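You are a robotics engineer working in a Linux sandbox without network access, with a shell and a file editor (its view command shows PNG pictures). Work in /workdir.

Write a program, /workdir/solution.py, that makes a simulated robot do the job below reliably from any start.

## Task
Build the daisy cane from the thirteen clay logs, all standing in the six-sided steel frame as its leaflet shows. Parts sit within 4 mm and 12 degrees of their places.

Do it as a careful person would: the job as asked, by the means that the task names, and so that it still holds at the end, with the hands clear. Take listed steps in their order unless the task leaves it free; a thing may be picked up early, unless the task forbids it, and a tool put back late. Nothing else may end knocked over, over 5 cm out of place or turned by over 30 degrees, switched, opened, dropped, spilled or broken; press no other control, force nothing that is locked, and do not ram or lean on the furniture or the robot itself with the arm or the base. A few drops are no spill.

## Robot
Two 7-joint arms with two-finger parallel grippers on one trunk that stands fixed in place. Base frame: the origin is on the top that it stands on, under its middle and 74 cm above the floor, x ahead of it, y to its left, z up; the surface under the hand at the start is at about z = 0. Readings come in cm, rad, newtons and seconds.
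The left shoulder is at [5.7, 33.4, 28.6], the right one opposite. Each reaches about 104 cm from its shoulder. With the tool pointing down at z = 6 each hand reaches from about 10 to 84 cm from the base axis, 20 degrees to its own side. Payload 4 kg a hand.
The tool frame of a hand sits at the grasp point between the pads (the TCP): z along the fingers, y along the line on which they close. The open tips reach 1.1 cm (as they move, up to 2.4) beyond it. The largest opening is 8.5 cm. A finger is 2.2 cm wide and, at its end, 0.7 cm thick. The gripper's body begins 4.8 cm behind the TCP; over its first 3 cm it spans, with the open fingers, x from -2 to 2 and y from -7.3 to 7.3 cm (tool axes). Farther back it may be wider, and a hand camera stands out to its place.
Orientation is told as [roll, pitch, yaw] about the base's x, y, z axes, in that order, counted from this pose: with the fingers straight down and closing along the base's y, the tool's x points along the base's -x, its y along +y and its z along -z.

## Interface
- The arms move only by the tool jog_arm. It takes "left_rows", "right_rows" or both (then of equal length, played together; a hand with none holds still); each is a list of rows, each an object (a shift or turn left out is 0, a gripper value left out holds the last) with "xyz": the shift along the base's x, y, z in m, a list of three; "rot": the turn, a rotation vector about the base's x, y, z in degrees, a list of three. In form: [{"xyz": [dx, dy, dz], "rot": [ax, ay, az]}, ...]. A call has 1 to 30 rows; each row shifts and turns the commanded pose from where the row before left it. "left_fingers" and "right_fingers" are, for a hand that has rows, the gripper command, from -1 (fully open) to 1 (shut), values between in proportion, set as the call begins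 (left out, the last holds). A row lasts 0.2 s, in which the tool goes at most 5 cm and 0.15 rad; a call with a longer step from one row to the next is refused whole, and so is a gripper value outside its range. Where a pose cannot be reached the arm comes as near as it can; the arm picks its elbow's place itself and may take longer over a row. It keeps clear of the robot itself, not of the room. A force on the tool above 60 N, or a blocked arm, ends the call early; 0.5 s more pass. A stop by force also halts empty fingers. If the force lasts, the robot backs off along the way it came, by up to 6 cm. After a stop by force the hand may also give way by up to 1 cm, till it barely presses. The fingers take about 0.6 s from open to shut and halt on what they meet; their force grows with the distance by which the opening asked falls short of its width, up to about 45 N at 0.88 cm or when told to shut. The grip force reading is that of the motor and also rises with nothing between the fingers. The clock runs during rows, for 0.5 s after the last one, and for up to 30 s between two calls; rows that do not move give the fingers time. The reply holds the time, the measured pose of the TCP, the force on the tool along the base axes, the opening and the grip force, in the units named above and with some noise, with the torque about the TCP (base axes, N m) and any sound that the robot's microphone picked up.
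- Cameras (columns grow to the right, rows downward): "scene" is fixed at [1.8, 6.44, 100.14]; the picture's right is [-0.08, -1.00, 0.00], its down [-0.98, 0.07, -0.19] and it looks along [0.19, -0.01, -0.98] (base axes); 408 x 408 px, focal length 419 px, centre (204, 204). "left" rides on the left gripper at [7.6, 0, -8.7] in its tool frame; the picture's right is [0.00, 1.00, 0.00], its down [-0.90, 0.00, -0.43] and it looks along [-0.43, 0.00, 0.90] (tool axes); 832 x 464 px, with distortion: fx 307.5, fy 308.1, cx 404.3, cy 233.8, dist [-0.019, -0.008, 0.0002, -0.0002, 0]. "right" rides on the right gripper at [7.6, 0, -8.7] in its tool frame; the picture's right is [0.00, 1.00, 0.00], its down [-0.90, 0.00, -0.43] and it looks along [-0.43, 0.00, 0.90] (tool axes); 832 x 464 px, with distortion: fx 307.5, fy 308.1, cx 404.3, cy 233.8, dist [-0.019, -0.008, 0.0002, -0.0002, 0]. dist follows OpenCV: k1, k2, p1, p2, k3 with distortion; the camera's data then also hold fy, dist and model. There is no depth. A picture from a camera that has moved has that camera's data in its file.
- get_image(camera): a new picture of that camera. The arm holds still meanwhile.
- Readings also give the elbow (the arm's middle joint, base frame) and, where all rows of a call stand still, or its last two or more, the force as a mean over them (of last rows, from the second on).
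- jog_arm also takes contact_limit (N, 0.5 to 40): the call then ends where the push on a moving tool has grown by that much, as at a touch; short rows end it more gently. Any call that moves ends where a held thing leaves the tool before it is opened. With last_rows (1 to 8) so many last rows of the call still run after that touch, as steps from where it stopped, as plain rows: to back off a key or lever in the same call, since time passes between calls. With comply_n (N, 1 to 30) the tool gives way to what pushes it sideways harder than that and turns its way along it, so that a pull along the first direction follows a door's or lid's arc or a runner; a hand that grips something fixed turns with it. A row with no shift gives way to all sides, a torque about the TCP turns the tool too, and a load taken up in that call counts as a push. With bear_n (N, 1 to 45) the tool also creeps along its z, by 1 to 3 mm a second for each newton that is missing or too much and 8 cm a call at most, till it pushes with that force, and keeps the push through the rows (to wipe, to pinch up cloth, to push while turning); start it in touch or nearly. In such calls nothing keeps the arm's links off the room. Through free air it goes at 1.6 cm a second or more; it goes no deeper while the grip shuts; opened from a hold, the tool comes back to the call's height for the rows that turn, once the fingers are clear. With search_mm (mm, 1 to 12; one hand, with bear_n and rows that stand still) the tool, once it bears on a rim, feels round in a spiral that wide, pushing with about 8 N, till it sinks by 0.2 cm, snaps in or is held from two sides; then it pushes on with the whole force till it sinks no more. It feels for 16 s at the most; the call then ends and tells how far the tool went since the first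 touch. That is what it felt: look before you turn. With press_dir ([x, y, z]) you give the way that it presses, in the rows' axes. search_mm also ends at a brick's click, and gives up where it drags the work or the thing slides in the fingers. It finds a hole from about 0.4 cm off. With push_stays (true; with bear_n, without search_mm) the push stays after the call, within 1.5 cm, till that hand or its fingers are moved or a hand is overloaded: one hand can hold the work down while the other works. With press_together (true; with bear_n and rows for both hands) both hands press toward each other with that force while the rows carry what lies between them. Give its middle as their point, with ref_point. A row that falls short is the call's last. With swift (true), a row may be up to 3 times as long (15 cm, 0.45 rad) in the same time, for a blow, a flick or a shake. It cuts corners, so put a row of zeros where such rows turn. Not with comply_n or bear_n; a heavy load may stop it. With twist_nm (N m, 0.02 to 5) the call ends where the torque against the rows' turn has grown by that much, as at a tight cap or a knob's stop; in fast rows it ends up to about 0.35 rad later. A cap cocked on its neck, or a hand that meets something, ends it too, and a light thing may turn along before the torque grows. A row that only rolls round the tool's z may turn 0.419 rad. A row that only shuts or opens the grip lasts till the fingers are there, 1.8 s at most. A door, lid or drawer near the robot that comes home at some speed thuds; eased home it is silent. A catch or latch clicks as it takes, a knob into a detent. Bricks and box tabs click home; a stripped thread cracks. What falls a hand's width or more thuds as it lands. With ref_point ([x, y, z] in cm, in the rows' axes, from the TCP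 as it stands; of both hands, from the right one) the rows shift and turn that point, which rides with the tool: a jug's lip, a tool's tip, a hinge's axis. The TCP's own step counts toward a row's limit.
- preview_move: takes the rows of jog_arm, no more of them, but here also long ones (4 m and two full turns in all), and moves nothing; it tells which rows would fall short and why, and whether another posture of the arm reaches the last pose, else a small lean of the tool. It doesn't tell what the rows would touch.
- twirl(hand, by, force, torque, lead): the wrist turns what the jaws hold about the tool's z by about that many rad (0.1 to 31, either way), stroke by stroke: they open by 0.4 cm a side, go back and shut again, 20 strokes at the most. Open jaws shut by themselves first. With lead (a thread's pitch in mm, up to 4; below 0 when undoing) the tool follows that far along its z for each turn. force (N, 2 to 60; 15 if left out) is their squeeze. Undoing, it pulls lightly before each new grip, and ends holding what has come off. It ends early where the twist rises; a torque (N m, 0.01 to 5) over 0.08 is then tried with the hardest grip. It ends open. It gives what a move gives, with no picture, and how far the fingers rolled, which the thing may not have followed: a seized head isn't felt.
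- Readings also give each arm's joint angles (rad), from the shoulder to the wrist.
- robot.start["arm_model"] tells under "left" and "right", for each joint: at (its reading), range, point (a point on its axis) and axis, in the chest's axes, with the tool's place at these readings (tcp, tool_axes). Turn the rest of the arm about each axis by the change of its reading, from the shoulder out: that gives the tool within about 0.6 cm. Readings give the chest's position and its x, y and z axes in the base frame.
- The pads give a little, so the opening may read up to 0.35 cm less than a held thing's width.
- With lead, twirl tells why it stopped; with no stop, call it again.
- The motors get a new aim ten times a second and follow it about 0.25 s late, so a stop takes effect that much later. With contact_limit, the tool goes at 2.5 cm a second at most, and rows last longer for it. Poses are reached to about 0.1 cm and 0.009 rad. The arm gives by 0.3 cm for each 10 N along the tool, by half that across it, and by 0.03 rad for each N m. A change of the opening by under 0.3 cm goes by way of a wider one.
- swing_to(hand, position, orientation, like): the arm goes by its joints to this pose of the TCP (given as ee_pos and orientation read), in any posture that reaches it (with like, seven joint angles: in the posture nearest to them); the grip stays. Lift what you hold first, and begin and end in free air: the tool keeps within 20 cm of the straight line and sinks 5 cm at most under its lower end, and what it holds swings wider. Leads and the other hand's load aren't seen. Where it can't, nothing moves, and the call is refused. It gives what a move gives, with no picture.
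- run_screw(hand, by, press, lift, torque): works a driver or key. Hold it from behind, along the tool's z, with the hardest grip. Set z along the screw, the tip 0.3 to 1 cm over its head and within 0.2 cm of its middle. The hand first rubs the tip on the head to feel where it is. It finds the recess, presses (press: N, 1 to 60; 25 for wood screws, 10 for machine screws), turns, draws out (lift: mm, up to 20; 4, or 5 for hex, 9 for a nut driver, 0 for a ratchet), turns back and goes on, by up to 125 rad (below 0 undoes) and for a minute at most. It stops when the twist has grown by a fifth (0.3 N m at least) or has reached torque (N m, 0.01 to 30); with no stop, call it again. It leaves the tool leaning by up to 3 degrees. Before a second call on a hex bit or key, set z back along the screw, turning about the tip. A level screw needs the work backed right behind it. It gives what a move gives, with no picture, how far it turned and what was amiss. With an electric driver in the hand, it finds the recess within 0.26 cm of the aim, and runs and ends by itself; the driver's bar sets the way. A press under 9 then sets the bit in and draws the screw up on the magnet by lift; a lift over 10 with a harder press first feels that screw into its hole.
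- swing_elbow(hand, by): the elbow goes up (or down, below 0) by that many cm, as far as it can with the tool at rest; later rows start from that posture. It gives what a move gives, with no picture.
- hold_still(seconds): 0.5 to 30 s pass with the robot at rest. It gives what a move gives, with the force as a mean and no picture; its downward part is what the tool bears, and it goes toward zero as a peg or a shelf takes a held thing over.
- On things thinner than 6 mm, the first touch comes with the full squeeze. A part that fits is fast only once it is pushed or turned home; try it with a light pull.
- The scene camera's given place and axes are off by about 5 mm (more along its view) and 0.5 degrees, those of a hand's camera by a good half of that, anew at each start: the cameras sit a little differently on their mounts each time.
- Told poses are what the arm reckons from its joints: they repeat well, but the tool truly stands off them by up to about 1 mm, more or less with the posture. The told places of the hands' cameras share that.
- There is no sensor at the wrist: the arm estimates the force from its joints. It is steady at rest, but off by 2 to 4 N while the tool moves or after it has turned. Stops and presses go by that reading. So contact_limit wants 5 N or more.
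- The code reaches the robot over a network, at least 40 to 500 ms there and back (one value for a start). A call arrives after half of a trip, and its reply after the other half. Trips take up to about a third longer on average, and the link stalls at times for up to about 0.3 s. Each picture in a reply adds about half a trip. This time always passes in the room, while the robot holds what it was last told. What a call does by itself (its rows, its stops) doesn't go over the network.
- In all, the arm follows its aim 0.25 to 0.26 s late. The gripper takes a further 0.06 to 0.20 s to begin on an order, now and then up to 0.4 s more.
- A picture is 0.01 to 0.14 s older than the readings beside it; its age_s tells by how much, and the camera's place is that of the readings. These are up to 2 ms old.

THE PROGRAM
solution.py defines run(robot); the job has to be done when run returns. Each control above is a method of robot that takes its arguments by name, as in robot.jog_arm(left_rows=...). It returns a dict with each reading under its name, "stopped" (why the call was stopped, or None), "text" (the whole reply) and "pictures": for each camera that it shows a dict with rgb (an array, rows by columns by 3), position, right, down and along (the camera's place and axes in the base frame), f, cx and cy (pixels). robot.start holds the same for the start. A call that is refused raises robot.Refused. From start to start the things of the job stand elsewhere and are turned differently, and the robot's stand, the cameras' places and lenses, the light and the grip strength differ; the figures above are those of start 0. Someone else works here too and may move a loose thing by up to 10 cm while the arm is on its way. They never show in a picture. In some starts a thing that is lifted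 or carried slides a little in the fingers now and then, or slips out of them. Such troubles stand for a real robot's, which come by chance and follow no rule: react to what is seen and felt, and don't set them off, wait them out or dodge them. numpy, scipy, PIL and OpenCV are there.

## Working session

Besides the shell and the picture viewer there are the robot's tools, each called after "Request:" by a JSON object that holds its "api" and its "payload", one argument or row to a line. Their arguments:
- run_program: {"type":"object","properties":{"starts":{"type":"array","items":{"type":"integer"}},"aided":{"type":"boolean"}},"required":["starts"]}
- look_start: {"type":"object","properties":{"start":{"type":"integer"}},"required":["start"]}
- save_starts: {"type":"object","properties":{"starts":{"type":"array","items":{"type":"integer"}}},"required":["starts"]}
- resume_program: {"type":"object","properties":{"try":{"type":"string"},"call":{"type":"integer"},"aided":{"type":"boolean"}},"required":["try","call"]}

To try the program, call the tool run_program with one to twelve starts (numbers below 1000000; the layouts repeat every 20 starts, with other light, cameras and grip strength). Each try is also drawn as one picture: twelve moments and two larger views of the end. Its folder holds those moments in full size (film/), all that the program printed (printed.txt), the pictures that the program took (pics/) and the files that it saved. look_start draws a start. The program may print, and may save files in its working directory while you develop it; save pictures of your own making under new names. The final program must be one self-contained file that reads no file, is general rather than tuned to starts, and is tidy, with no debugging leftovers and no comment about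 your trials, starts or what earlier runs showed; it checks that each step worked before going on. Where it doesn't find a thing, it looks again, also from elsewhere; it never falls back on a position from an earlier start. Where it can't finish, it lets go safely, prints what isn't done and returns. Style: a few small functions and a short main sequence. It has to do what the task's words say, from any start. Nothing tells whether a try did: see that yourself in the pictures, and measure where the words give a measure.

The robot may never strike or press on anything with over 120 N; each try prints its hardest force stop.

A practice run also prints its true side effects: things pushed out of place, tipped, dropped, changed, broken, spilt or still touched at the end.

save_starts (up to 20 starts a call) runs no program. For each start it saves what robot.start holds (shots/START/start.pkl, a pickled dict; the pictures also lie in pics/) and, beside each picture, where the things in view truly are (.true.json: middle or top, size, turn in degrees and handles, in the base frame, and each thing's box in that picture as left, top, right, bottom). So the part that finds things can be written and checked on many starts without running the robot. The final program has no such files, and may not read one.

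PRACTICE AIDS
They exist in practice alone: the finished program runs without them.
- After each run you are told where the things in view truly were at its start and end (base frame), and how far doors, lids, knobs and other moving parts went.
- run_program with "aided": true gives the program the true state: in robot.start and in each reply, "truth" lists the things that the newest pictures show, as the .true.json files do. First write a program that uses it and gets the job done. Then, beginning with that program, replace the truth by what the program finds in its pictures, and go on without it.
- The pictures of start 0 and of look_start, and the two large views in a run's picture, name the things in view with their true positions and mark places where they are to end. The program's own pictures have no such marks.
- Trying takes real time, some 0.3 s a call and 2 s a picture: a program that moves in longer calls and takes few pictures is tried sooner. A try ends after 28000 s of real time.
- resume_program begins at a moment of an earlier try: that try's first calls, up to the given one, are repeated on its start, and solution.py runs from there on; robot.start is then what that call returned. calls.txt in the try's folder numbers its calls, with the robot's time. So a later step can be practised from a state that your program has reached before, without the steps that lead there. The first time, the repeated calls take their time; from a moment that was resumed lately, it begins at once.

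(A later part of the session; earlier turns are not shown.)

View /workdir/dev/scenes.png

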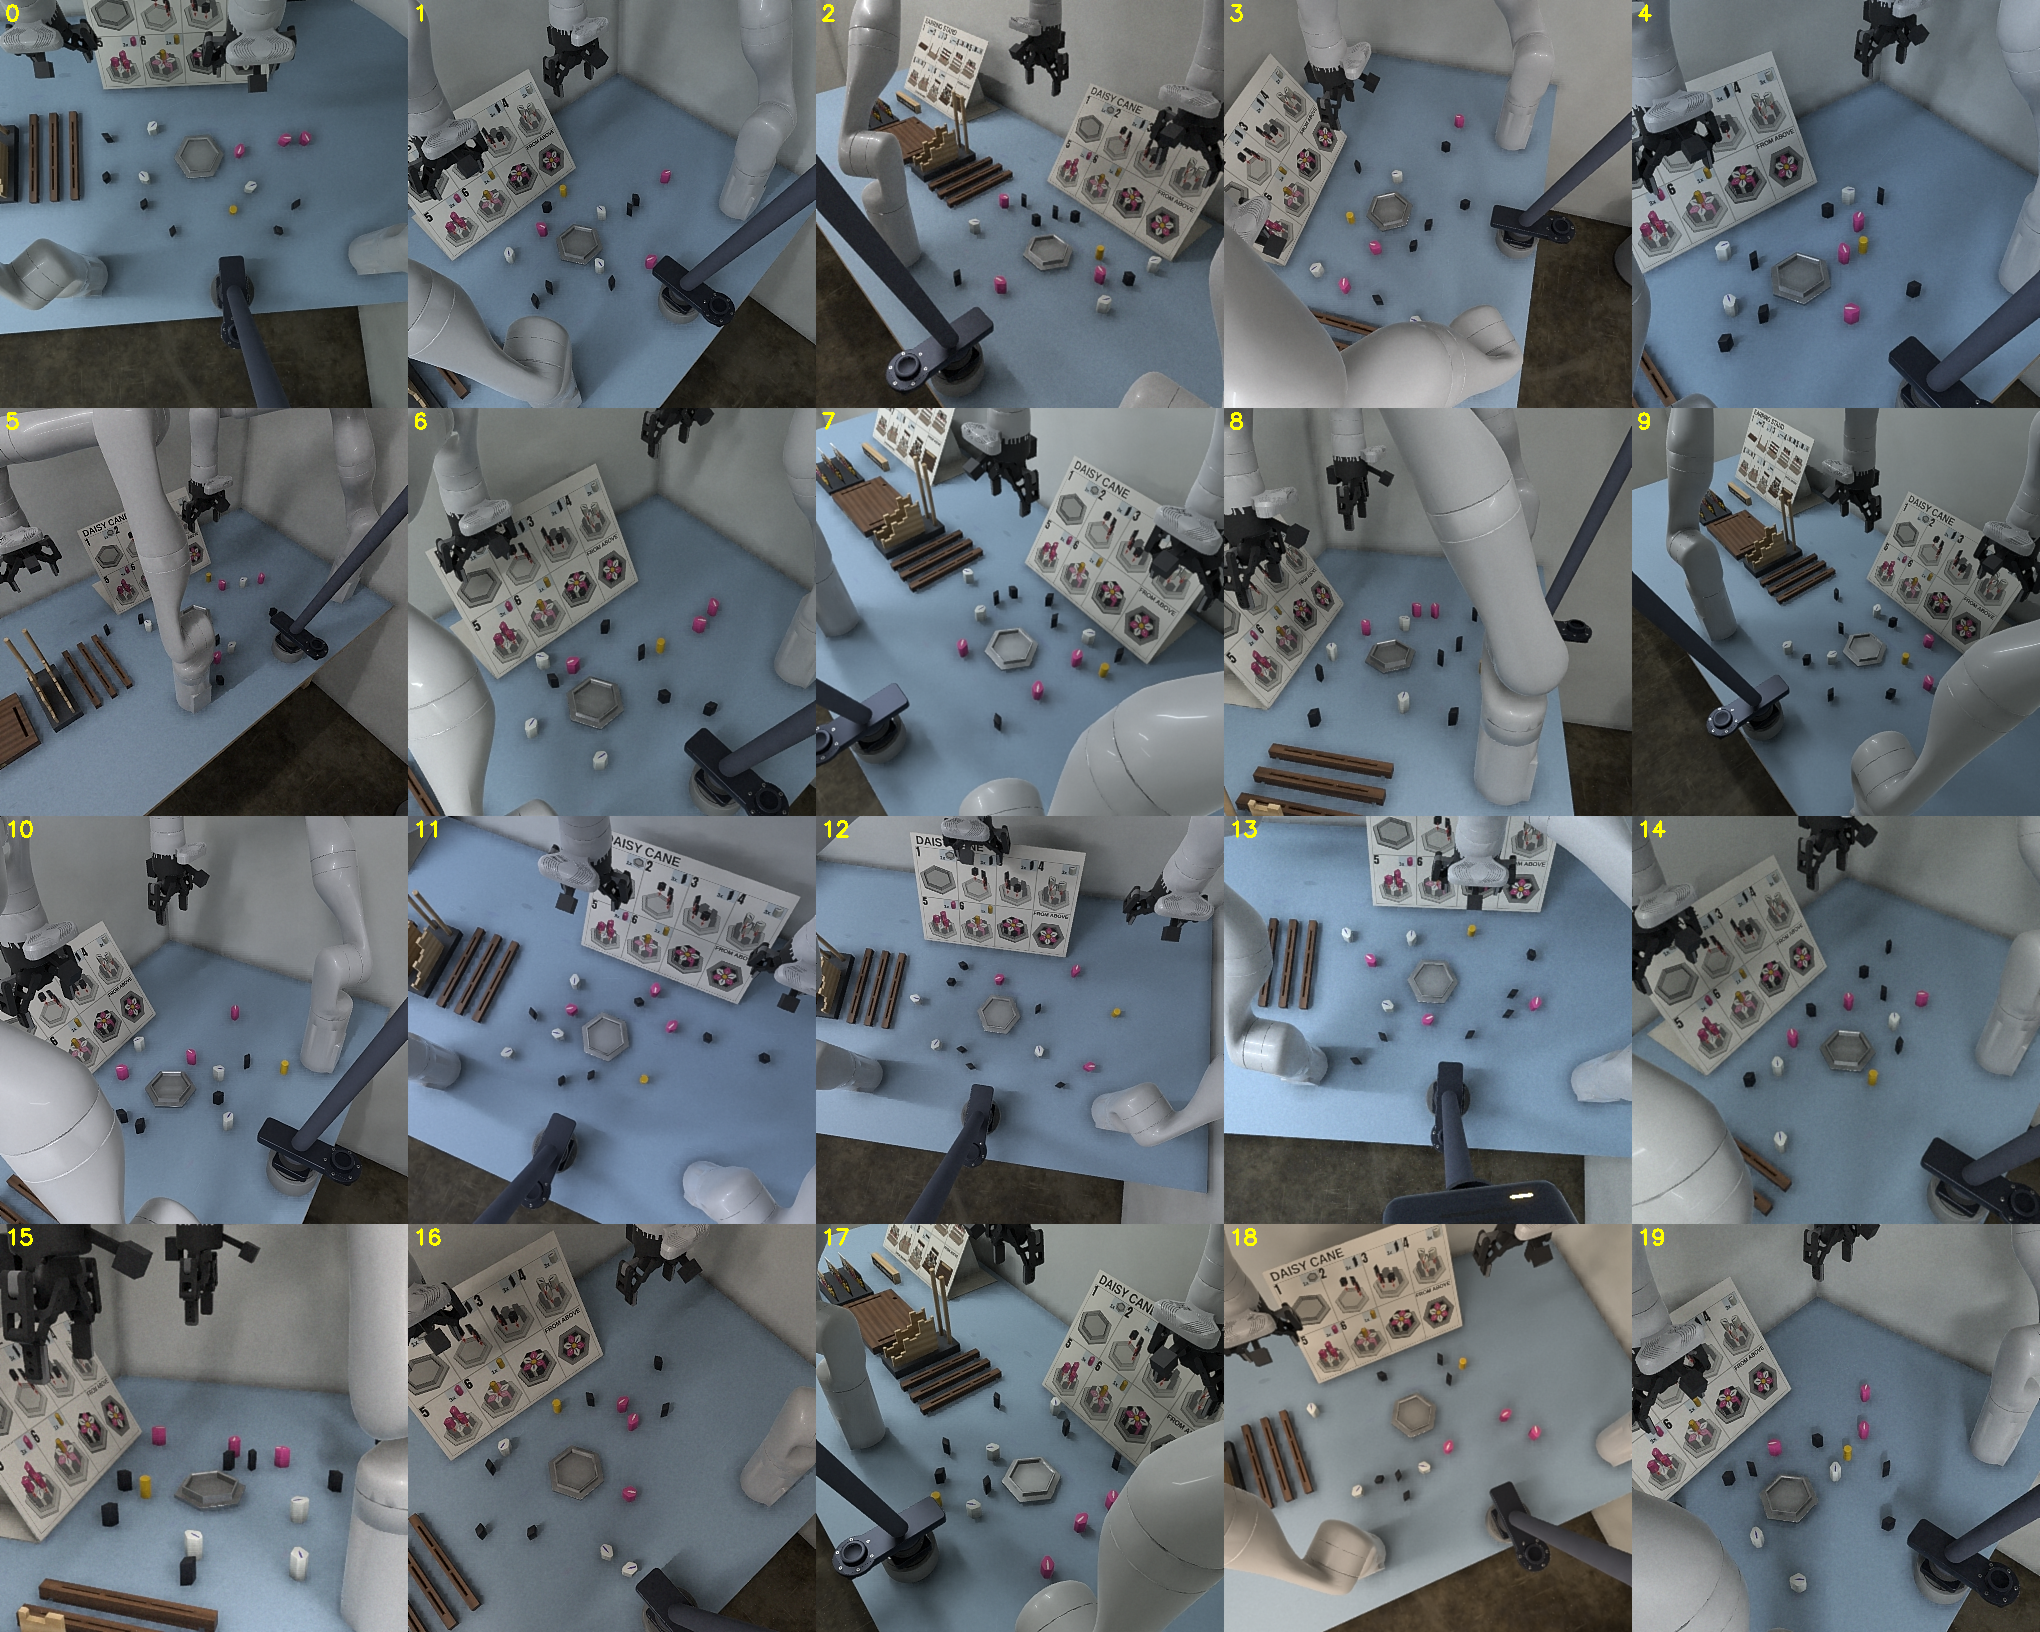

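```bash
cd /workdir; cat > dev/base.py <<'E'
import numpy as np, pickle
from scipy.spatial.transform import Rotation as Rot
DOWN=np.diag([-1.,1.,-1.])
class Arm:
    def __init__(s,robot,side):
        s.robot=robot;s.side=side;s.r=robot.start
        s.p=np.array(s.r[side+'_ee_pos'],float);s.R=Rot.from_euler('xyz',s.r[side+'_orientation'])
    def go(s,p=None,R=None,step=4.0,fingers=None,extra=0,**kw):
        p=s.p if p is None else np.array(p,float); R=s.R if R is None else R
        d=p-s.p; w=(R*s.R.inv()).as_rotvec()
        n=int(max(1,np.ceil(np.linalg.norm(d)/step),np.ceil(np.linalg.norm(w)/0.14)))
        rows=[{'xyz':list(d/n/100),'rot':list(np.degrees(w/n))}]*n+[{}]*extra
        while rows:
            a={s.side+'_rows':rows[:30]}
            if fingers is not None: a[s.side+'_fingers']=fingers
            s.r=s.robot.jog_arm(**a,**kw); rows=rows[30:]
        s.p=p;s.R=R
        r=s.r
        print('go',p.round(2),'->',r[s.side+'_ee_pos'],r[s.side+'_orientation'],r[s.side+'_contact_force'],r[s.side+'_grip_width'],r[s.side+'_gripper_force'],r[s.side+'_joint angles'],r['stopped'],r['time_s'])
        return r
    def pic(s,name):
        r=s.robot.get_image(camera=s.side)
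        pickle.dump(r,open(name+'.pkl','wb'))
        return r
E
cat dev/base.py > solution.py; cat >> solution.py <<'E'
def run(robot):
    a=Arm(robot,'right'); b=Arm(robot,'left')
    b.go([35,38,35])
    R=Rot.from_euler('y',-38,degrees=True)
    def campose(c,R): return np.array(c)-R.apply([-7.6,0,8.7])
    a.go([37,-3,30],R)
    n=np.array([0.89,0,-0.45])
    a.go(campose(np.array([59.5,5,13.3])-n*30,R),R); r=a.pic('l_all'); print(r.keys(), r['text'], r.get('truth'))
    k=0
    for (x,z) in ((57.5,9.0),(63.5,20.5)):
        for y in (-10.5,0,10,20.5):
            a.go(campose(np.array([x,y,z])-n*17.5,R),R); a.pic(f'l_{k}'); k+=1
    I=Rot.identity()
    a.go([40,5,25],R); a.go([35,5,25],I)
    for k,p in enumerate([(40,5,12),(37,5,7),(38,-4.9,7),(40,-18.5,7),(43,15.8,7),(33,18.4,7),(26,18.9,7),(24,-2,7),(24,-17,7)]):
        a.go([a.p[0],a.p[1],12]); a.go([p[0],p[1],12]); a.go(p); r=a.pic(f'c_{k}')
        if k==0: print(r.get('truth'))
    a.go([30,-17,20])
    for f in (-0.5,0,0.25,0.5,0.6,0.7,1,0.7,0.6,0.5,0.25,0):
        a.go(fingers=f,extra=3)
        if f in(0.5,1): a.pic(f'f_{f}')
E
```

```text
(no output)
```

Request:
{"api": "run_program", "payload": {
  "starts": [0],
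  "aided": true
}}

```text
start 0: the program ran to its end; ended at 93 s after 74 calls; force stops 0; side effects: none; picture: runs/003_start0/film.png
truly, at the start (base frame, cm): black filler log middle [14.8, 12.5, 1.8], turned 71.0 degrees; black filler log middle [29.0, 27.5, 1.8], turned -113.0 degrees; black filler log middle [13.0, -12.2, 1.8], turned 126.0 degrees; black filler log middle [21.7, 18.9, 1.8], turned -118.0 degrees; black filler log middle [18.9, -17.0, 1.8], turned 53.0 degrees; black filler log middle [39.0, 27.0, 1.8], turned 153.0 degrees; white petal log middle [28.1, 18.4, 1.8], turned -139.0 degrees; pink petal log middle [35.1, -16.2, 1.8], turned 85.0 degrees; white petal log middle [40.6, 15.8, 1.8], turned 133.0 degrees; pink petal log middle [35.1, -21.1, 1.8], turned 22.0 degrees; white petal log middle [23.9, -6.6, 1.8], turned 105.0 degrees; pink petal log middle [33.2, -4.9, 1.8], turned -24.0 degrees; round yellow log middle [18.7, -2.0, 1.8], turned -14.0 degrees; sign post middle [42.0, 51.3, 11.2], turned -90.0 degrees; slotted rail middle [35.5, 35.5, 1.0], turned 0.0 degrees; slotted rail middle [35.5, 40.4, 1.0], turned 0.0 degrees
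truly, at the end (base frame, cm): black filler log middle [14.8, 12.5, 1.8], turned 71.0 degrees; black filler log middle [29.0, 27.5, 1.8], turned -113.0 degrees; black filler log middle [13.0, -12.2, 1.8], turned 126.0 degrees; black filler log middle [21.7, 18.9, 1.8], turned -118.0 degrees; black filler log middle [18.9, -17.0, 1.8], turned 53.0 degrees; black filler log middle [39.0, 27.0, 1.8], turned 153.0 degrees; white petal log middle [28.1, 18.4, 1.8], turned -139.0 degrees; pink petal log middle [35.1, -16.2, 1.8], turned 85.0 degrees; white petal log middle [40.6, 15.8, 1.8], turned 133.0 degrees; pink petal log middle [35.1, -21.1, 1.8], turned 22.0 degrees; white petal log middle [23.9, -6.6, 1.8], turned 105.0 degrees; pink petal log middle [33.2, -4.9, 1.8], turned -24.0 degrees; round yellow log middle [18.7, -2.0, 1.8], turned -14.0 degrees; sign post middle [42.0, 51.3, 11.2], turned -90.0 degrees; steel cane frame middle [33.0, 5.0, 1.1], turned -90.0 degrees; sign post middle [42.0, 55.7, 11.2], turned -90.0 degrees
2.112, 0.215, 0.529, 1.888] None 63.5
go [24. -2. 12.] -> [24.01, -1.93, 12.07] [0.0, -0.001, 0.003] [-1.4, 1.0, -2.7] 8.53 0.0 [0.836, 0.412, -0.272, 2.059, 0.173, 0.689, 1.925] None 65.0
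go [ 24. -17.  12.] -> [24.0, -16.98, 12.05] [0.0, 0.0, 0.002] [-1.1, -0.4, -1.5] 8.53 0.1 [0.457, 0.204, -0.307, 2.403, 0.119, 0.546, 2.286] None 66.7
go [ 24. -17.   7.] -> [23.94, -16.9, 7.05] [-0.002, 0.002, 0.002] [0.1, 0.1, -0.3] 8.53 0.0 [0.583, 0.368, -0.18, 2.473, 0.213, 0.314, 2.19] None 67.8
go [ 30. -17.  20.] -> [29.99, -16.96, 20.06] [0.0, 0.0, 0.004] [0.3, 0.0, -1.4] 8.53 0.0 [0.311, 0.112, -0.298, 2.131, 0.042, 0.904, 2.51] None 69.7
go [ 30. -17.  20.] -> [29.99, -16.94, 20.04] [-0.002, 0.0, 0.004] [-1.6, -0.5, -0.4] 6.41 0.1 [0.312, 0.112, -0.298, 2.131, 0.044, 0.904, 2.508] None 71.5
go [ 30. -17.  20.] -> [29.99, -16.94, 20.04] [-0.002, 0.0, 0.004] [-1.4, -1.2, -0.2] 4.21 0.1 [0.312, 0.113, -0.298, 2.131, 0.044, 0.904, 2.508] None 73.2
go [ 30. -17.  20.] -> [29.99, -16.94, 20.04] [-0.002, 0.0, 0.004] [-1.4, -1.3, 0.0] 3.2 0.0 [0.312, 0.113, -0.298, 2.131, 0.044, 0.904, 2.508] None 74.9
go [ 30. -17.  20.] -> [29.99, -16.94, 20.04] [-0.002, 0.0, 0.004] [-0.9, -1.4, -0.2] 2.12 0.0 [0.312, 0.113, -0.298, 2.131, 0.044, 0.904, 2.508] None 76.7
go [ 30. -17.  20.] -> [29.99, -16.94, 20.03] [-0.002, 0.0, 0.004] [-0.8, -1.9, -0.8] 1.73 0.1 [0.312, 0.113, -0.298, 2.131, 0.044, 0.904, 2.508] None 79.2
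go [ 30. -17.  20.] -> [29.97, -16.95, 20.07] [-0.002, 0.0, 0.004] [1.3, -0.4, -1.6] 1.33 0.1 [0.312, 0.112, -0.298, 2.131, 0.044, 0.906, 2.508] None 81.0
go [ 30. -17.  20.] -> [29.97, -16.95, 20.07] [-0.002, 0.0, 0.004] [2.0, 0.0, -2.1] 0.0 35.0 [0.312, 0.112, -0.298, 2.131, 0.044, 0.906, 2.508] None 82.7
go [ 30. -17.  20.] -> [29.97, -16.95, 20.06] [-0.002, 0.0, 0.004] [1.9, 0.3, -0.5] 1.3 0.1 [0.312, 0.112, -0.298, 2.131, 0.044, 0.906, 2.508] None 84.9
go [ 30. -17.  20.] -> [29.97, -16.95, 20.06] [-0.002, 0.0, 0.004] [1.3, -0.3, -1.2] 1.69 0.0 [0.312, 0.112, -0.298, 2.131, 0.044, 0.906, 2.508] None 86.6
go [ 30. -17.  20.] -> [29.97, -16.95, 20.06] [-0.002, 0.0, 0.004] [1.1, -0.5, -1.3] 2.09 0.1 [0.312, 0.112, -0.298, 2.131, 0.044, 0.906, 2.508] None 88.3
go [ 30. -17.  20.] -> [29.97, -16.95, 20.06] [-0.002, 0.0, 0.004] [1.0, -1.1, -0.8] 3.2 0.0 [0.312, 0.112, -0.3, 2.131, 0.044, 0.906, 2.508] None 90.6
go [ 30. -17.  20.] -> [29.97, -16.95, 20.05] [-0.002, 0.0, 0.004] [1.0, -1.3, -1.6] 4.28 0.1 [0.312, 0.112, -0.298, 2.131, 0.044, 0.904, 2.508] None 92.8
```

```bash
cd /workdir/runs/003_start0; ls . pics film; cut -c1-420 printed.txt | head -60; head -20 calls.txt
```

```text
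.:
c_0.pkl
c_1.pkl
c_2.pkl
c_3.pkl
c_4.pkl
c_5.pkl
c_6.pkl
c_7.pkl
c_8.pkl
calls.txt
f_0.5.pkl
f_1.pkl
film
film.png
l_0.pkl
l_1.pkl
l_2.pkl
l_3.pkl
l_4.pkl
l_5.pkl
l_6.pkl
l_7.pkl
l_all.pkl
pics
printed.txt
solution.py

film:
00_0s.png
01_11s.png
02_17s.png
03_27s.png
04_33s.png
05_44s.png
06_50s.png
07_60s.png
08_67s.png
09_79s.png
10_85s.png
11_93s.png

pics:
000_left.json
000_left.png
000_right.json
000_right.png
000_scene.json
000_scene.png
004_right.json
004_right.png
007_right.json
007_right.png
010_right.json
010_right.png
012_right.json
012_right.png
014_right.json
014_right.png
017_right.json
017_right.png
019_right.json
019_right.png
021_right.json
021_right.png
024_right.json
024_right.png
031_right.json
031_right.png
036_right.json
036_right.png
041_right.json
041_right.png
046_right.json
046_right.png
051_right.json
051_right.png
056_right.json
056_right.png
060_right.json
060_right.png
065_right.json
065_right.png
070_right.json
070_right.png
077_right.json
077_right.png
082_right.json
082_right.png
087_right.json
087_right.png
go [35. 38. 35.] -> [34.99, 37.98, 35.04] [-0.002, -0.005, 0.002] [2.0, -0.5, -2.0] 8.53 0.0 [-1.62, 0.286, -1.759, 1.737, 0.283, 1.461, 2.962] None 1.7
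go [37. -3. 30.] -> [36.9, -3.09, 29.99] [-0.002, -0.663, 0.002] [-0.8, 0.5, -1.1] 8.53 0.0 [1.216, 0.122, 0.028, 1.981, 0.789, 0.93, 1.501] None 3.5
go [44.15  5.   24.62] -> [44.12, 4.96, 24.65] [-0.006, -0.665, 0.002] [-1.8, -0.6, -1.7] 8.53 0.0 [1.143, 0.412, 0.054, 1.773, 0.824, 0.81, 1.503] None 4.8
dict_keys(['stopped', 'text', 'taken', 'truth', 'pictures']) taken [{'name': 'black filler log', 'centre': [14.8, 12.5, 1.8], 'size': [1.6, 2.6, 3.6], 'yaw': 71.0, 'tilt': 0, 'foot_top_z': [0.0, 3.6]}, {'name': 'black filler log', 'centre': [29.0, 27.5, 1.8], 'size': [1.6, 2.6, 3.6], 'yaw': -113.0, 'tilt': 0, 'foot_top_z': [0.0, 3.6]}, {'name': 'black filler log', 'centre': [13.0, -12.2, 1.8], 'size': [1.6, 2.6, 3.6]
go [ 53.27 -10.5   14.7 ] -> [53.19, -10.41, 14.78] [0.0, -0.667, 0.002] [-3.1, -0.5, -1.0] 8.53 0.0 [1.052, 0.515, 0.511, 2.119, 1.435, 0.148, 1.086] None 8.0
go [53.27  0.   14.7 ] -> [53.28, -0.06, 14.81] [-0.002, -0.665, 0.003] [-1.1, 0.1, -1.2] 8.53 0.1 [0.998, 0.593, 0.201, 1.871, 1.058, 0.435, 1.361] None 10.5
go [53.27 10.   14.7 ] -> [53.19, 9.95, 14.8] [-0.005, -0.665, 0.004] [1.0, -1.5, -1.0] 8.53 0.0 [1.028, 0.724, 0.063, 1.573, 0.904, 0.658, 1.47] None 12.2
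go [53.27 20.5  14.7 ] -> [53.26, 20.41, 14.69] [-0.007, -0.663, 0.003] [-1.0, -0.7, -2.7] 8.53 0.1 [1.073, 0.908, -0.021, 1.176, 0.805, 0.892, 1.588] None 14.0
go [ 59.27 -10.5   26.2 ] -> [59.28, -10.52, 26.34] [-0.002, -0.665, 0.004] [-0.8, 0.8, -1.7] 8.53 0.2 [0.539, 0.358, -0.052, 1.798, 0.768, 0.538, 1.979] None 17.1
go [59.27  0.   26.2 ] -> [59.31, 0.04, 26.29] [-0.004, -0.663, 0.002] [-1.1, 0.4, -2.3] 8.53 0.1 [0.737, 0.497, -0.045, 1.569, 0.757, 0.716, 1.876] None 18.8
go [59.27 10.   26.2 ] -> [59.25, 10.01, 26.19] [-0.005, -0.663, 0.003] [-1.8, -0.4, 0.0] 8.53 0.0 [0.857, 0.66, -0.075, 1.279, 0.738, 0.901, 1.854] None 20.5
go [59.27 20.5  26.2 ] -> [59.28, 20.5, 26.27] [-0.004, -0.665, 0.004] [-1.0, -1.1, -1.7] 8.53 0.1 [0.963, 0.885, -0.099, 0.838, 0.705, 1.131, 1.916] None 22.4
go [40.  5. 25.] -> [40.03, 5.08, 25.01] [-0.002, -0.665, 0.004] [-0.5, 0.6, -1.8] 8.53 0.0 [1.168, 0.375, -0.035, 1.819, 0.862, 0.881, 1.396] None 25.6
go [35.  5. 25.] -> [35.06, 5.1, 25.05] [0.0, -0.002, 0.004] [0.0, 0.4, -1.2] 8.53 0.0 [0.74, 0.468, -0.278, 1.454, 0.133, 1.237, 2.114] None 27.4
go [35.  5. 12.] -> [35.05, 5.05, 12.0] [-0.004, 0.0, 0.004] [-1.1, 0.1, -0.3] 8.53 0.1 [0.747, 0.627, -0.265, 1.66, 0.201, 0.885, 2.054] None 29.1
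go [40.  5. 12.] -> [39.97, 5.11, 12.07] [-0.002, 0.0, 0.004] [-0.6, -0.6, -1.9] 8.53 0.1 [0.691, 0.681, -0.246, 1.541, 0.192, 0.944, 2.147] None 31.0
go [40.  5. 12.] -> [39.97, 5.09, 12.04] [-0.002, 0.0, 0.004] [-1.0, -0.4, -1.6] 8.53 0.1 [0.691, 0.681, -0.246, 1.541, 0.192, 0.944, 2.147] None 31.9
[{'name': 'black filler log', 'centre': [14.8, 12.5, 1.8], 'size': [1.6, 2.6, 3.6], 'yaw': 71.0, 'tilt': 0, 'foot_top_z': [0.0, 3.6]}, {'name': 'black filler log', 'centre': [29.0, 27.5, 1.8], 'size': [1.6, 2.6, 3.6], 'yaw': -113.0, 'tilt': 0, 'foot_top_z': [0.0, 3.6]}, {'name': 'black filler log', 'centre': [13.0, -12.2, 1.8], 'size': [1.6, 2.6, 3.6], 'yaw': 126.0, 'tilt': 0, 'foot_top_z': [0.0, 3.6]}, {'name': 'bla
go [40.  5. 12.] -> [39.98, 5.09, 12.05] [-0.002, 0.0, 0.004] [-0.6, -0.6, -1.1] 8.53 0.0 [0.691, 0.681, -0.246, 1.541, 0.192, 0.944, 2.147] None 33.2
go [37.  5. 12.] -> [36.99, 4.99, 12.04] [-0.002, -0.004, 0.004] [1.7, -0.5, -1.4] 8.53 0.1 [0.726, 0.642, -0.251, 1.62, 0.195, 0.904, 2.093] None 34.2
go [37.  5.  7.] -> [36.99, 5.06, 7.07] [-0.002, 0.0, 0.003] [0.3, -0.5, -0.2] 8.53 0.0 [0.735, 0.724, -0.239, 1.662, 0.227, 0.785, 2.068] None 35.3
go [37.  5. 12.] -> [36.96, 5.08, 12.11] [0.0, -0.002, 0.003] [0.0, 0.9, -1.7] 8.53 0.1 [0.73, 0.642, -0.248, 1.618, 0.19, 0.906, 2.096] None 37.0
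go [38.  -4.9 12. ] -> [38.04, -4.82, 12.04] [-0.002, 0.0, 0.002] [0.9, 1.4, -1.0] 8.53 0.1 [0.525, 0.532, -0.278, 1.841, 0.197, 0.796, 2.239] None 39.1
go [38.  -4.9  7. ] -> [38.04, -4.8, 7.04] [-0.002, 0.0, 0.003] [0.2, 0.2, -0.6] 8.53 0.0 [0.562, 0.621, -0.227, 1.89, 0.218, 0.654, 2.222] None 41.0
go [38.  -4.9 12. ] -> [37.98, -4.88, 12.08] [-0.002, 0.0, 0.003] [0.1, -0.2, -0.8] 8.53 0.1 [0.531, 0.529, -0.269, 1.845, 0.192, 0.794, 2.246] None 42.6
go [ 40.  -18.5  12. ] -> [39.98, -18.49, 12.08] [0.0, 0.0, 0.003] [-1.3, 0.3, -0.2] 8.53 0.0 [0.194, 0.429, -0.272, 2.028, 0.175, 0.705, 2.569] None 44.3
go [ 40.  -18.5   7. ] -> [40.03, -18.43, 7.06] [-0.002, 0.002, 0.003] [-0.9, 0.4, -0.4] 8.53 0.1 [0.229, 0.539, -0.237, 2.075, 0.234, 0.553, 2.513] None 45.5
go [ 40.  -18.5  12. ] -> [39.99, -18.47, 12.08] [-0.002, 0.0, 0.002] [0.5, 0.8, -0.1] 8.53 0.0 [0.18, 0.433, -0.293, 2.025, 0.19, 0.709, 2.552] None 47.1
go [43.  15.8 12. ] -> [42.98, 15.86, 12.06] [-0.005, 0.002, 0.003] [-0.6, -0.9, -0.4] 8.53 0.1 [0.812, 0.901, -0.246, 1.082, 0.211, 1.187, 2.096] None 49.7
go [43.  15.8  7. ] -> [42.98, 15.88, 7.11] [-0.002, -0.002, 0.004] [1.5, -0.3, -0.5] 8.53 0.1 [0.822, 0.953, -0.218, 1.14, 0.204, 1.07, 2.096] None 50.9
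go [43.  15.8 12. ] -> [42.94, 15.8, 12.05] [-0.002, 0.0, 0.004] [0.7, 0.8, -0.6] 8.53 0.0 [0.815, 0.895, -0.234, 1.093, 0.199, 1.176, 2.103] None 52.4
go [33.  18.4 12. ] -> [32.91, 18.42, 12.08] [-0.002, -0.002, 0.004] [2.2, -0.9, -0.2] 8.53 0.0 [0.963, 0.822, -0.248, 1.248, 0.206, 1.096, 1.916] None 53.9
go [33.  18.4  7. ] -> [32.96, 18.43, 7.08] [-0.004, 0.0, 0.004] [0.5, -0.2, -0.3] 8.53 0.0 [0.976, 0.887, -0.216, 1.292, 0.202, 0.988, 1.918] None 55.0
go [33.  18.4 12. ] -> [32.98, 18.47, 12.12] [0.0, 0.0, 0.004] [-0.5, -1.8, -1.3] 8.53 0.1 [0.967, 0.822, -0.236, 1.244, 0.195, 1.096, 1.925] None 56.7
go [26.  18.9 12. ] -> [25.96, 18.94, 12.11] [-0.002, -0.005, 0.003] [1.5, 0.2, -2.1] 8.53 0.0 [1.072, 0.771, -0.244, 1.356, 0.202, 1.04, 1.792] None 57.8
go [26.  18.9  7. ] -> [26.0, 18.9, 7.03] [-0.003, 0.0, 0.004] [1.0, 0.2, -1.9] 8.53 0.1 [1.082, 0.84, -0.216, 1.4, 0.204, 0.929, 1.792] None 59.0
go [26.  18.9 12. ] -> [25.95, 18.97, 12.1] [0.0, 0.0, 0.003] [-0.8, 0.2, -1.7] 8.53 0.0 [1.072, 0.77, -0.239, 1.354, 0.194, 1.04, 1.799] None 60.5
go [24. -2. 12.] -> [24.0, -1.97, 12.12] [0.002, -0.002, 0.003] [0.7, -0.2, -0.8] 8.53 0.1 [0.824, 0.41, -0.284, 2.063, 0.178, 0.689, 1.92] None 62.4
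go [24. -2.  7.] -> [23.98, -1.92, 7.02] [-0.003, 0.0, 0.003] [0.1, 1.2, -0.1] 8.53 0.0 [0.885, 0.524, -0.215, 2.112, 0.215, 0.529, 1.888] None 63.5
go [24. -2. 12.] -> [24.01, -1.93, 12.07] [0.0, -0.001, 0.003] [-1.4, 1.0, -2.7] 8.53 0.0 [0.836, 0.412, -0.272, 2.059, 0.173, 0.689, 1.925] None 65.0
go [ 24. -17.  12.] -> [24.0, -16.98, 12.05] [0.0, 0.0, 0.002] [-1.1, -0.4, -1.5] 8.53 0.1 [0.457, 0.204, -0.307, 2.403, 0.119, 0.546, 2.286] None 66.7
go [ 24. -17.   7.] -> [23.94, -16.9, 7.05] [-0.002, 0.002, 0.002] [0.1, 0.1, -0.3] 8.53 0.0 [0.583, 0.368, -0.18, 2.473, 0.213, 0.314, 2.19] None 67.8
go [ 30. -17.  20.] -> [29.99, -16.96, 20.06] [0.0, 0.0, 0.004] [0.3, 0.0, -1.4] 8.53 0.0 [0.311, 0.112, -0.298, 2.131, 0.042, 0.904, 2.51] None 69.7
go [ 30. -17.  20.] -> [29.99, -16.94, 20.04] [-0.002, 0.0, 0.004] [-1.6, -0.5, -0.4] 6.41 0.1 [0.312, 0.112, -0.298, 2.131, 0.044, 0.904, 2.508] None 71.5
go [ 30. -17.  20.] -> [29.99, -16.94, 20.04] [-0.002, 0.0, 0.004] [-1.4, -1.2, -0.2] 4.21 0.1 [0.312, 0.113, -0.298, 2.131, 0.044, 0.904, 2.508] None 73.2
go [ 30. -17.  20.] -> [29.99, -16.94, 20.04] [-0.002, 0.0, 0.004] [-1.4, -1.3, 0.0] 3.2 0.0 [0.312, 0.113, -0.298, 2.131, 0.044, 0.904, 2.508] None 74.9
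go [ 30. -17.  20.] -> [29.99, -16.94, 20.04] [-0.002, 0.0, 0.004] [-0.9, -1.4, -0.2] 2.12 0.0 [0.312, 0.113, -0.298, 2.131, 0.044, 0.904, 2.508] None 76.7
go [ 30. -17.  20.] -> [29.99, -16.94, 20.03] [-0.002, 0.0, 0.004] [-0.8, -1.9, -0.8] 1.73 0.1 [0.312, 0.113, -0.298, 2.131, 0.044, 0.904, 2.508] None 79.2
go [ 30. -17.  20.] -> [29.97, -16.95, 20.07] [-0.002, 0.0, 0.004] [1.3, -0.4, -1.6] 1.33 0.1 [0.312, 0.112, -0.298, 2.131, 0.044, 0.906, 2.508] None 81.0
go [ 30. -17.  20.] -> [29.97, -16.95, 20.07] [-0.002, 0.0, 0.004] [2.0, 0.0, -2.1] 0.0 35.0 [0.312, 0.112, -0.298, 2.131, 0.044, 0.906, 2.508] None 82.7
go [ 30. -17.  20.] -> [29.97, -16.95, 20.06] [-0.002, 0.0, 0.004] [1.9, 0.3, -0.5] 1.3 0.1 [0.312, 0.112, -0.298, 2.131, 0.044, 0.906, 2.508] None 84.9
go [ 30. -17.  20.] -> [29.97, -16.95, 20.06] [-0.002, 0.0, 0.004] [1.3, -0.3, -1.2] 1.69 0.0 [0.312, 0.112, -0.298, 2.131, 0.044, 0.906, 2.508] None 86.6
go [ 30. -17.  20.] -> [29.97, -16.95, 20.06] [-0.002, 0.0, 0.004] [1.1, -0.5, -1.3] 2.09 0.1 [0.312, 0.112, -0.298, 2.131, 0.044, 0.906, 2.508] None 88.3
go [ 30. -17.  20.] -> [29.97, -16.95, 20.06] [-0.002, 0.0, 0.004] [1.0, -1.1, -0.8] 3.2 0.0 [0.312, 0.112, -0.3, 2.131, 0.044, 0.906, 2.508] None 90.6
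go [ 30. -17.  20.] -> [29.97, -16.95, 20.05] [-0.002, 0.0, 0.004] [1.0, -1.3, -1.6] 4.28 0.1 [0.312, 0.112, -0.298, 2.131, 0.044, 0.904, 2.508] None 92.8
1 1.7 s jog_arm
2 3.5 s jog_arm
3 4.8 s jog_arm
4 5.1 s get_image
5 8.0 s jog_arm
6 8.3 s get_image
7 10.5 s jog_arm
8 10.7 s get_image
9 12.2 s jog_arm
10 12.5 s get_image
11 14.0 s jog_arm
12 14.3 s get_image
13 17.1 s jog_arm
14 17.3 s get_image
15 18.8 s jog_arm
16 19.1 s get_image
17 20.5 s jog_arm
18 20.8 s get_image
19 22.4 s jog_arm
20 22.6 s get_image
```

View /workdir/runs/003_start0/film.png

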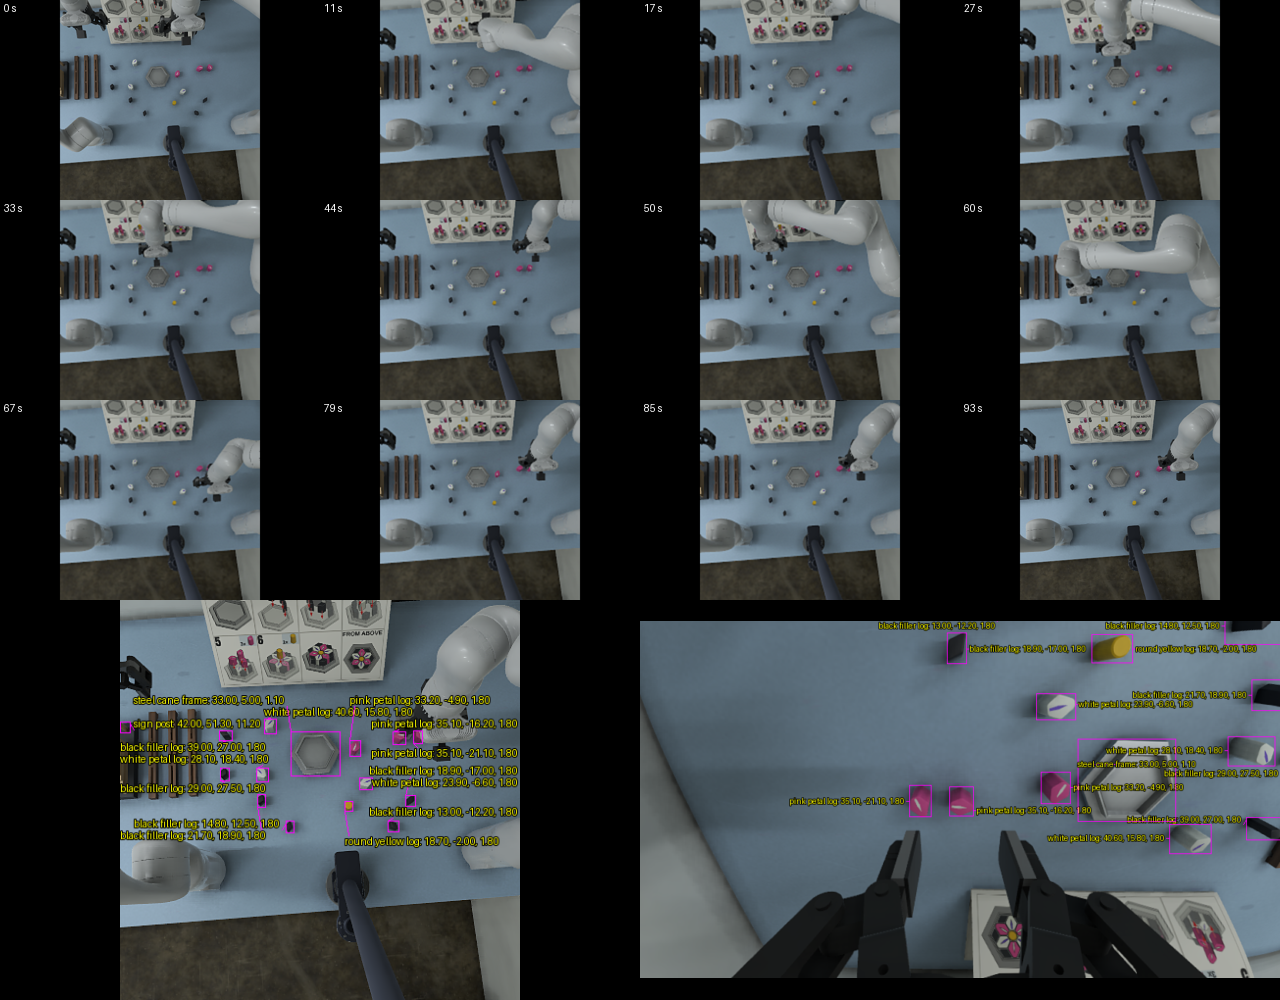

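```bash
cd /workdir; cat > dev/v.py <<'E'
import pickle,cv2,numpy as np
def L(n): return pickle.load(open(f'runs/003_start0/{n}.pkl','rb'))['pictures']['right']['rgb'][::-1,::-1,::-1]
cv2.imwrite('dev/a.png',cv2.resize(L('l_all'),None,fx=2,fy=2,interpolation=cv2.INTER_CUBIC))
c=lambda n: cv2.resize(L(n)[80:380,290:560],None,fx=1.8,fy=1.8,interpolation=cv2.INTER_CUBIC)
cv2.imwrite('dev/b.png',np.vstack([np.hstack([c(f'l_{k}') for k in r]) for r in ((7,6,5,4),(3,2,1,0))]))
c=lambda n: cv2.resize(L(n)[130:464,250:600],None,fx=1.6,fy=1.6,interpolation=cv2.INTER_CUBIC)
cv2.imwrite('dev/c.png',np.vstack([np.hstack([c(f'c_{k}') for k in r]) for r in ((0,1,2),(3,4,5),(6,7,8))]))
E
python3 dev/v.py
```

```text
(no output)
```

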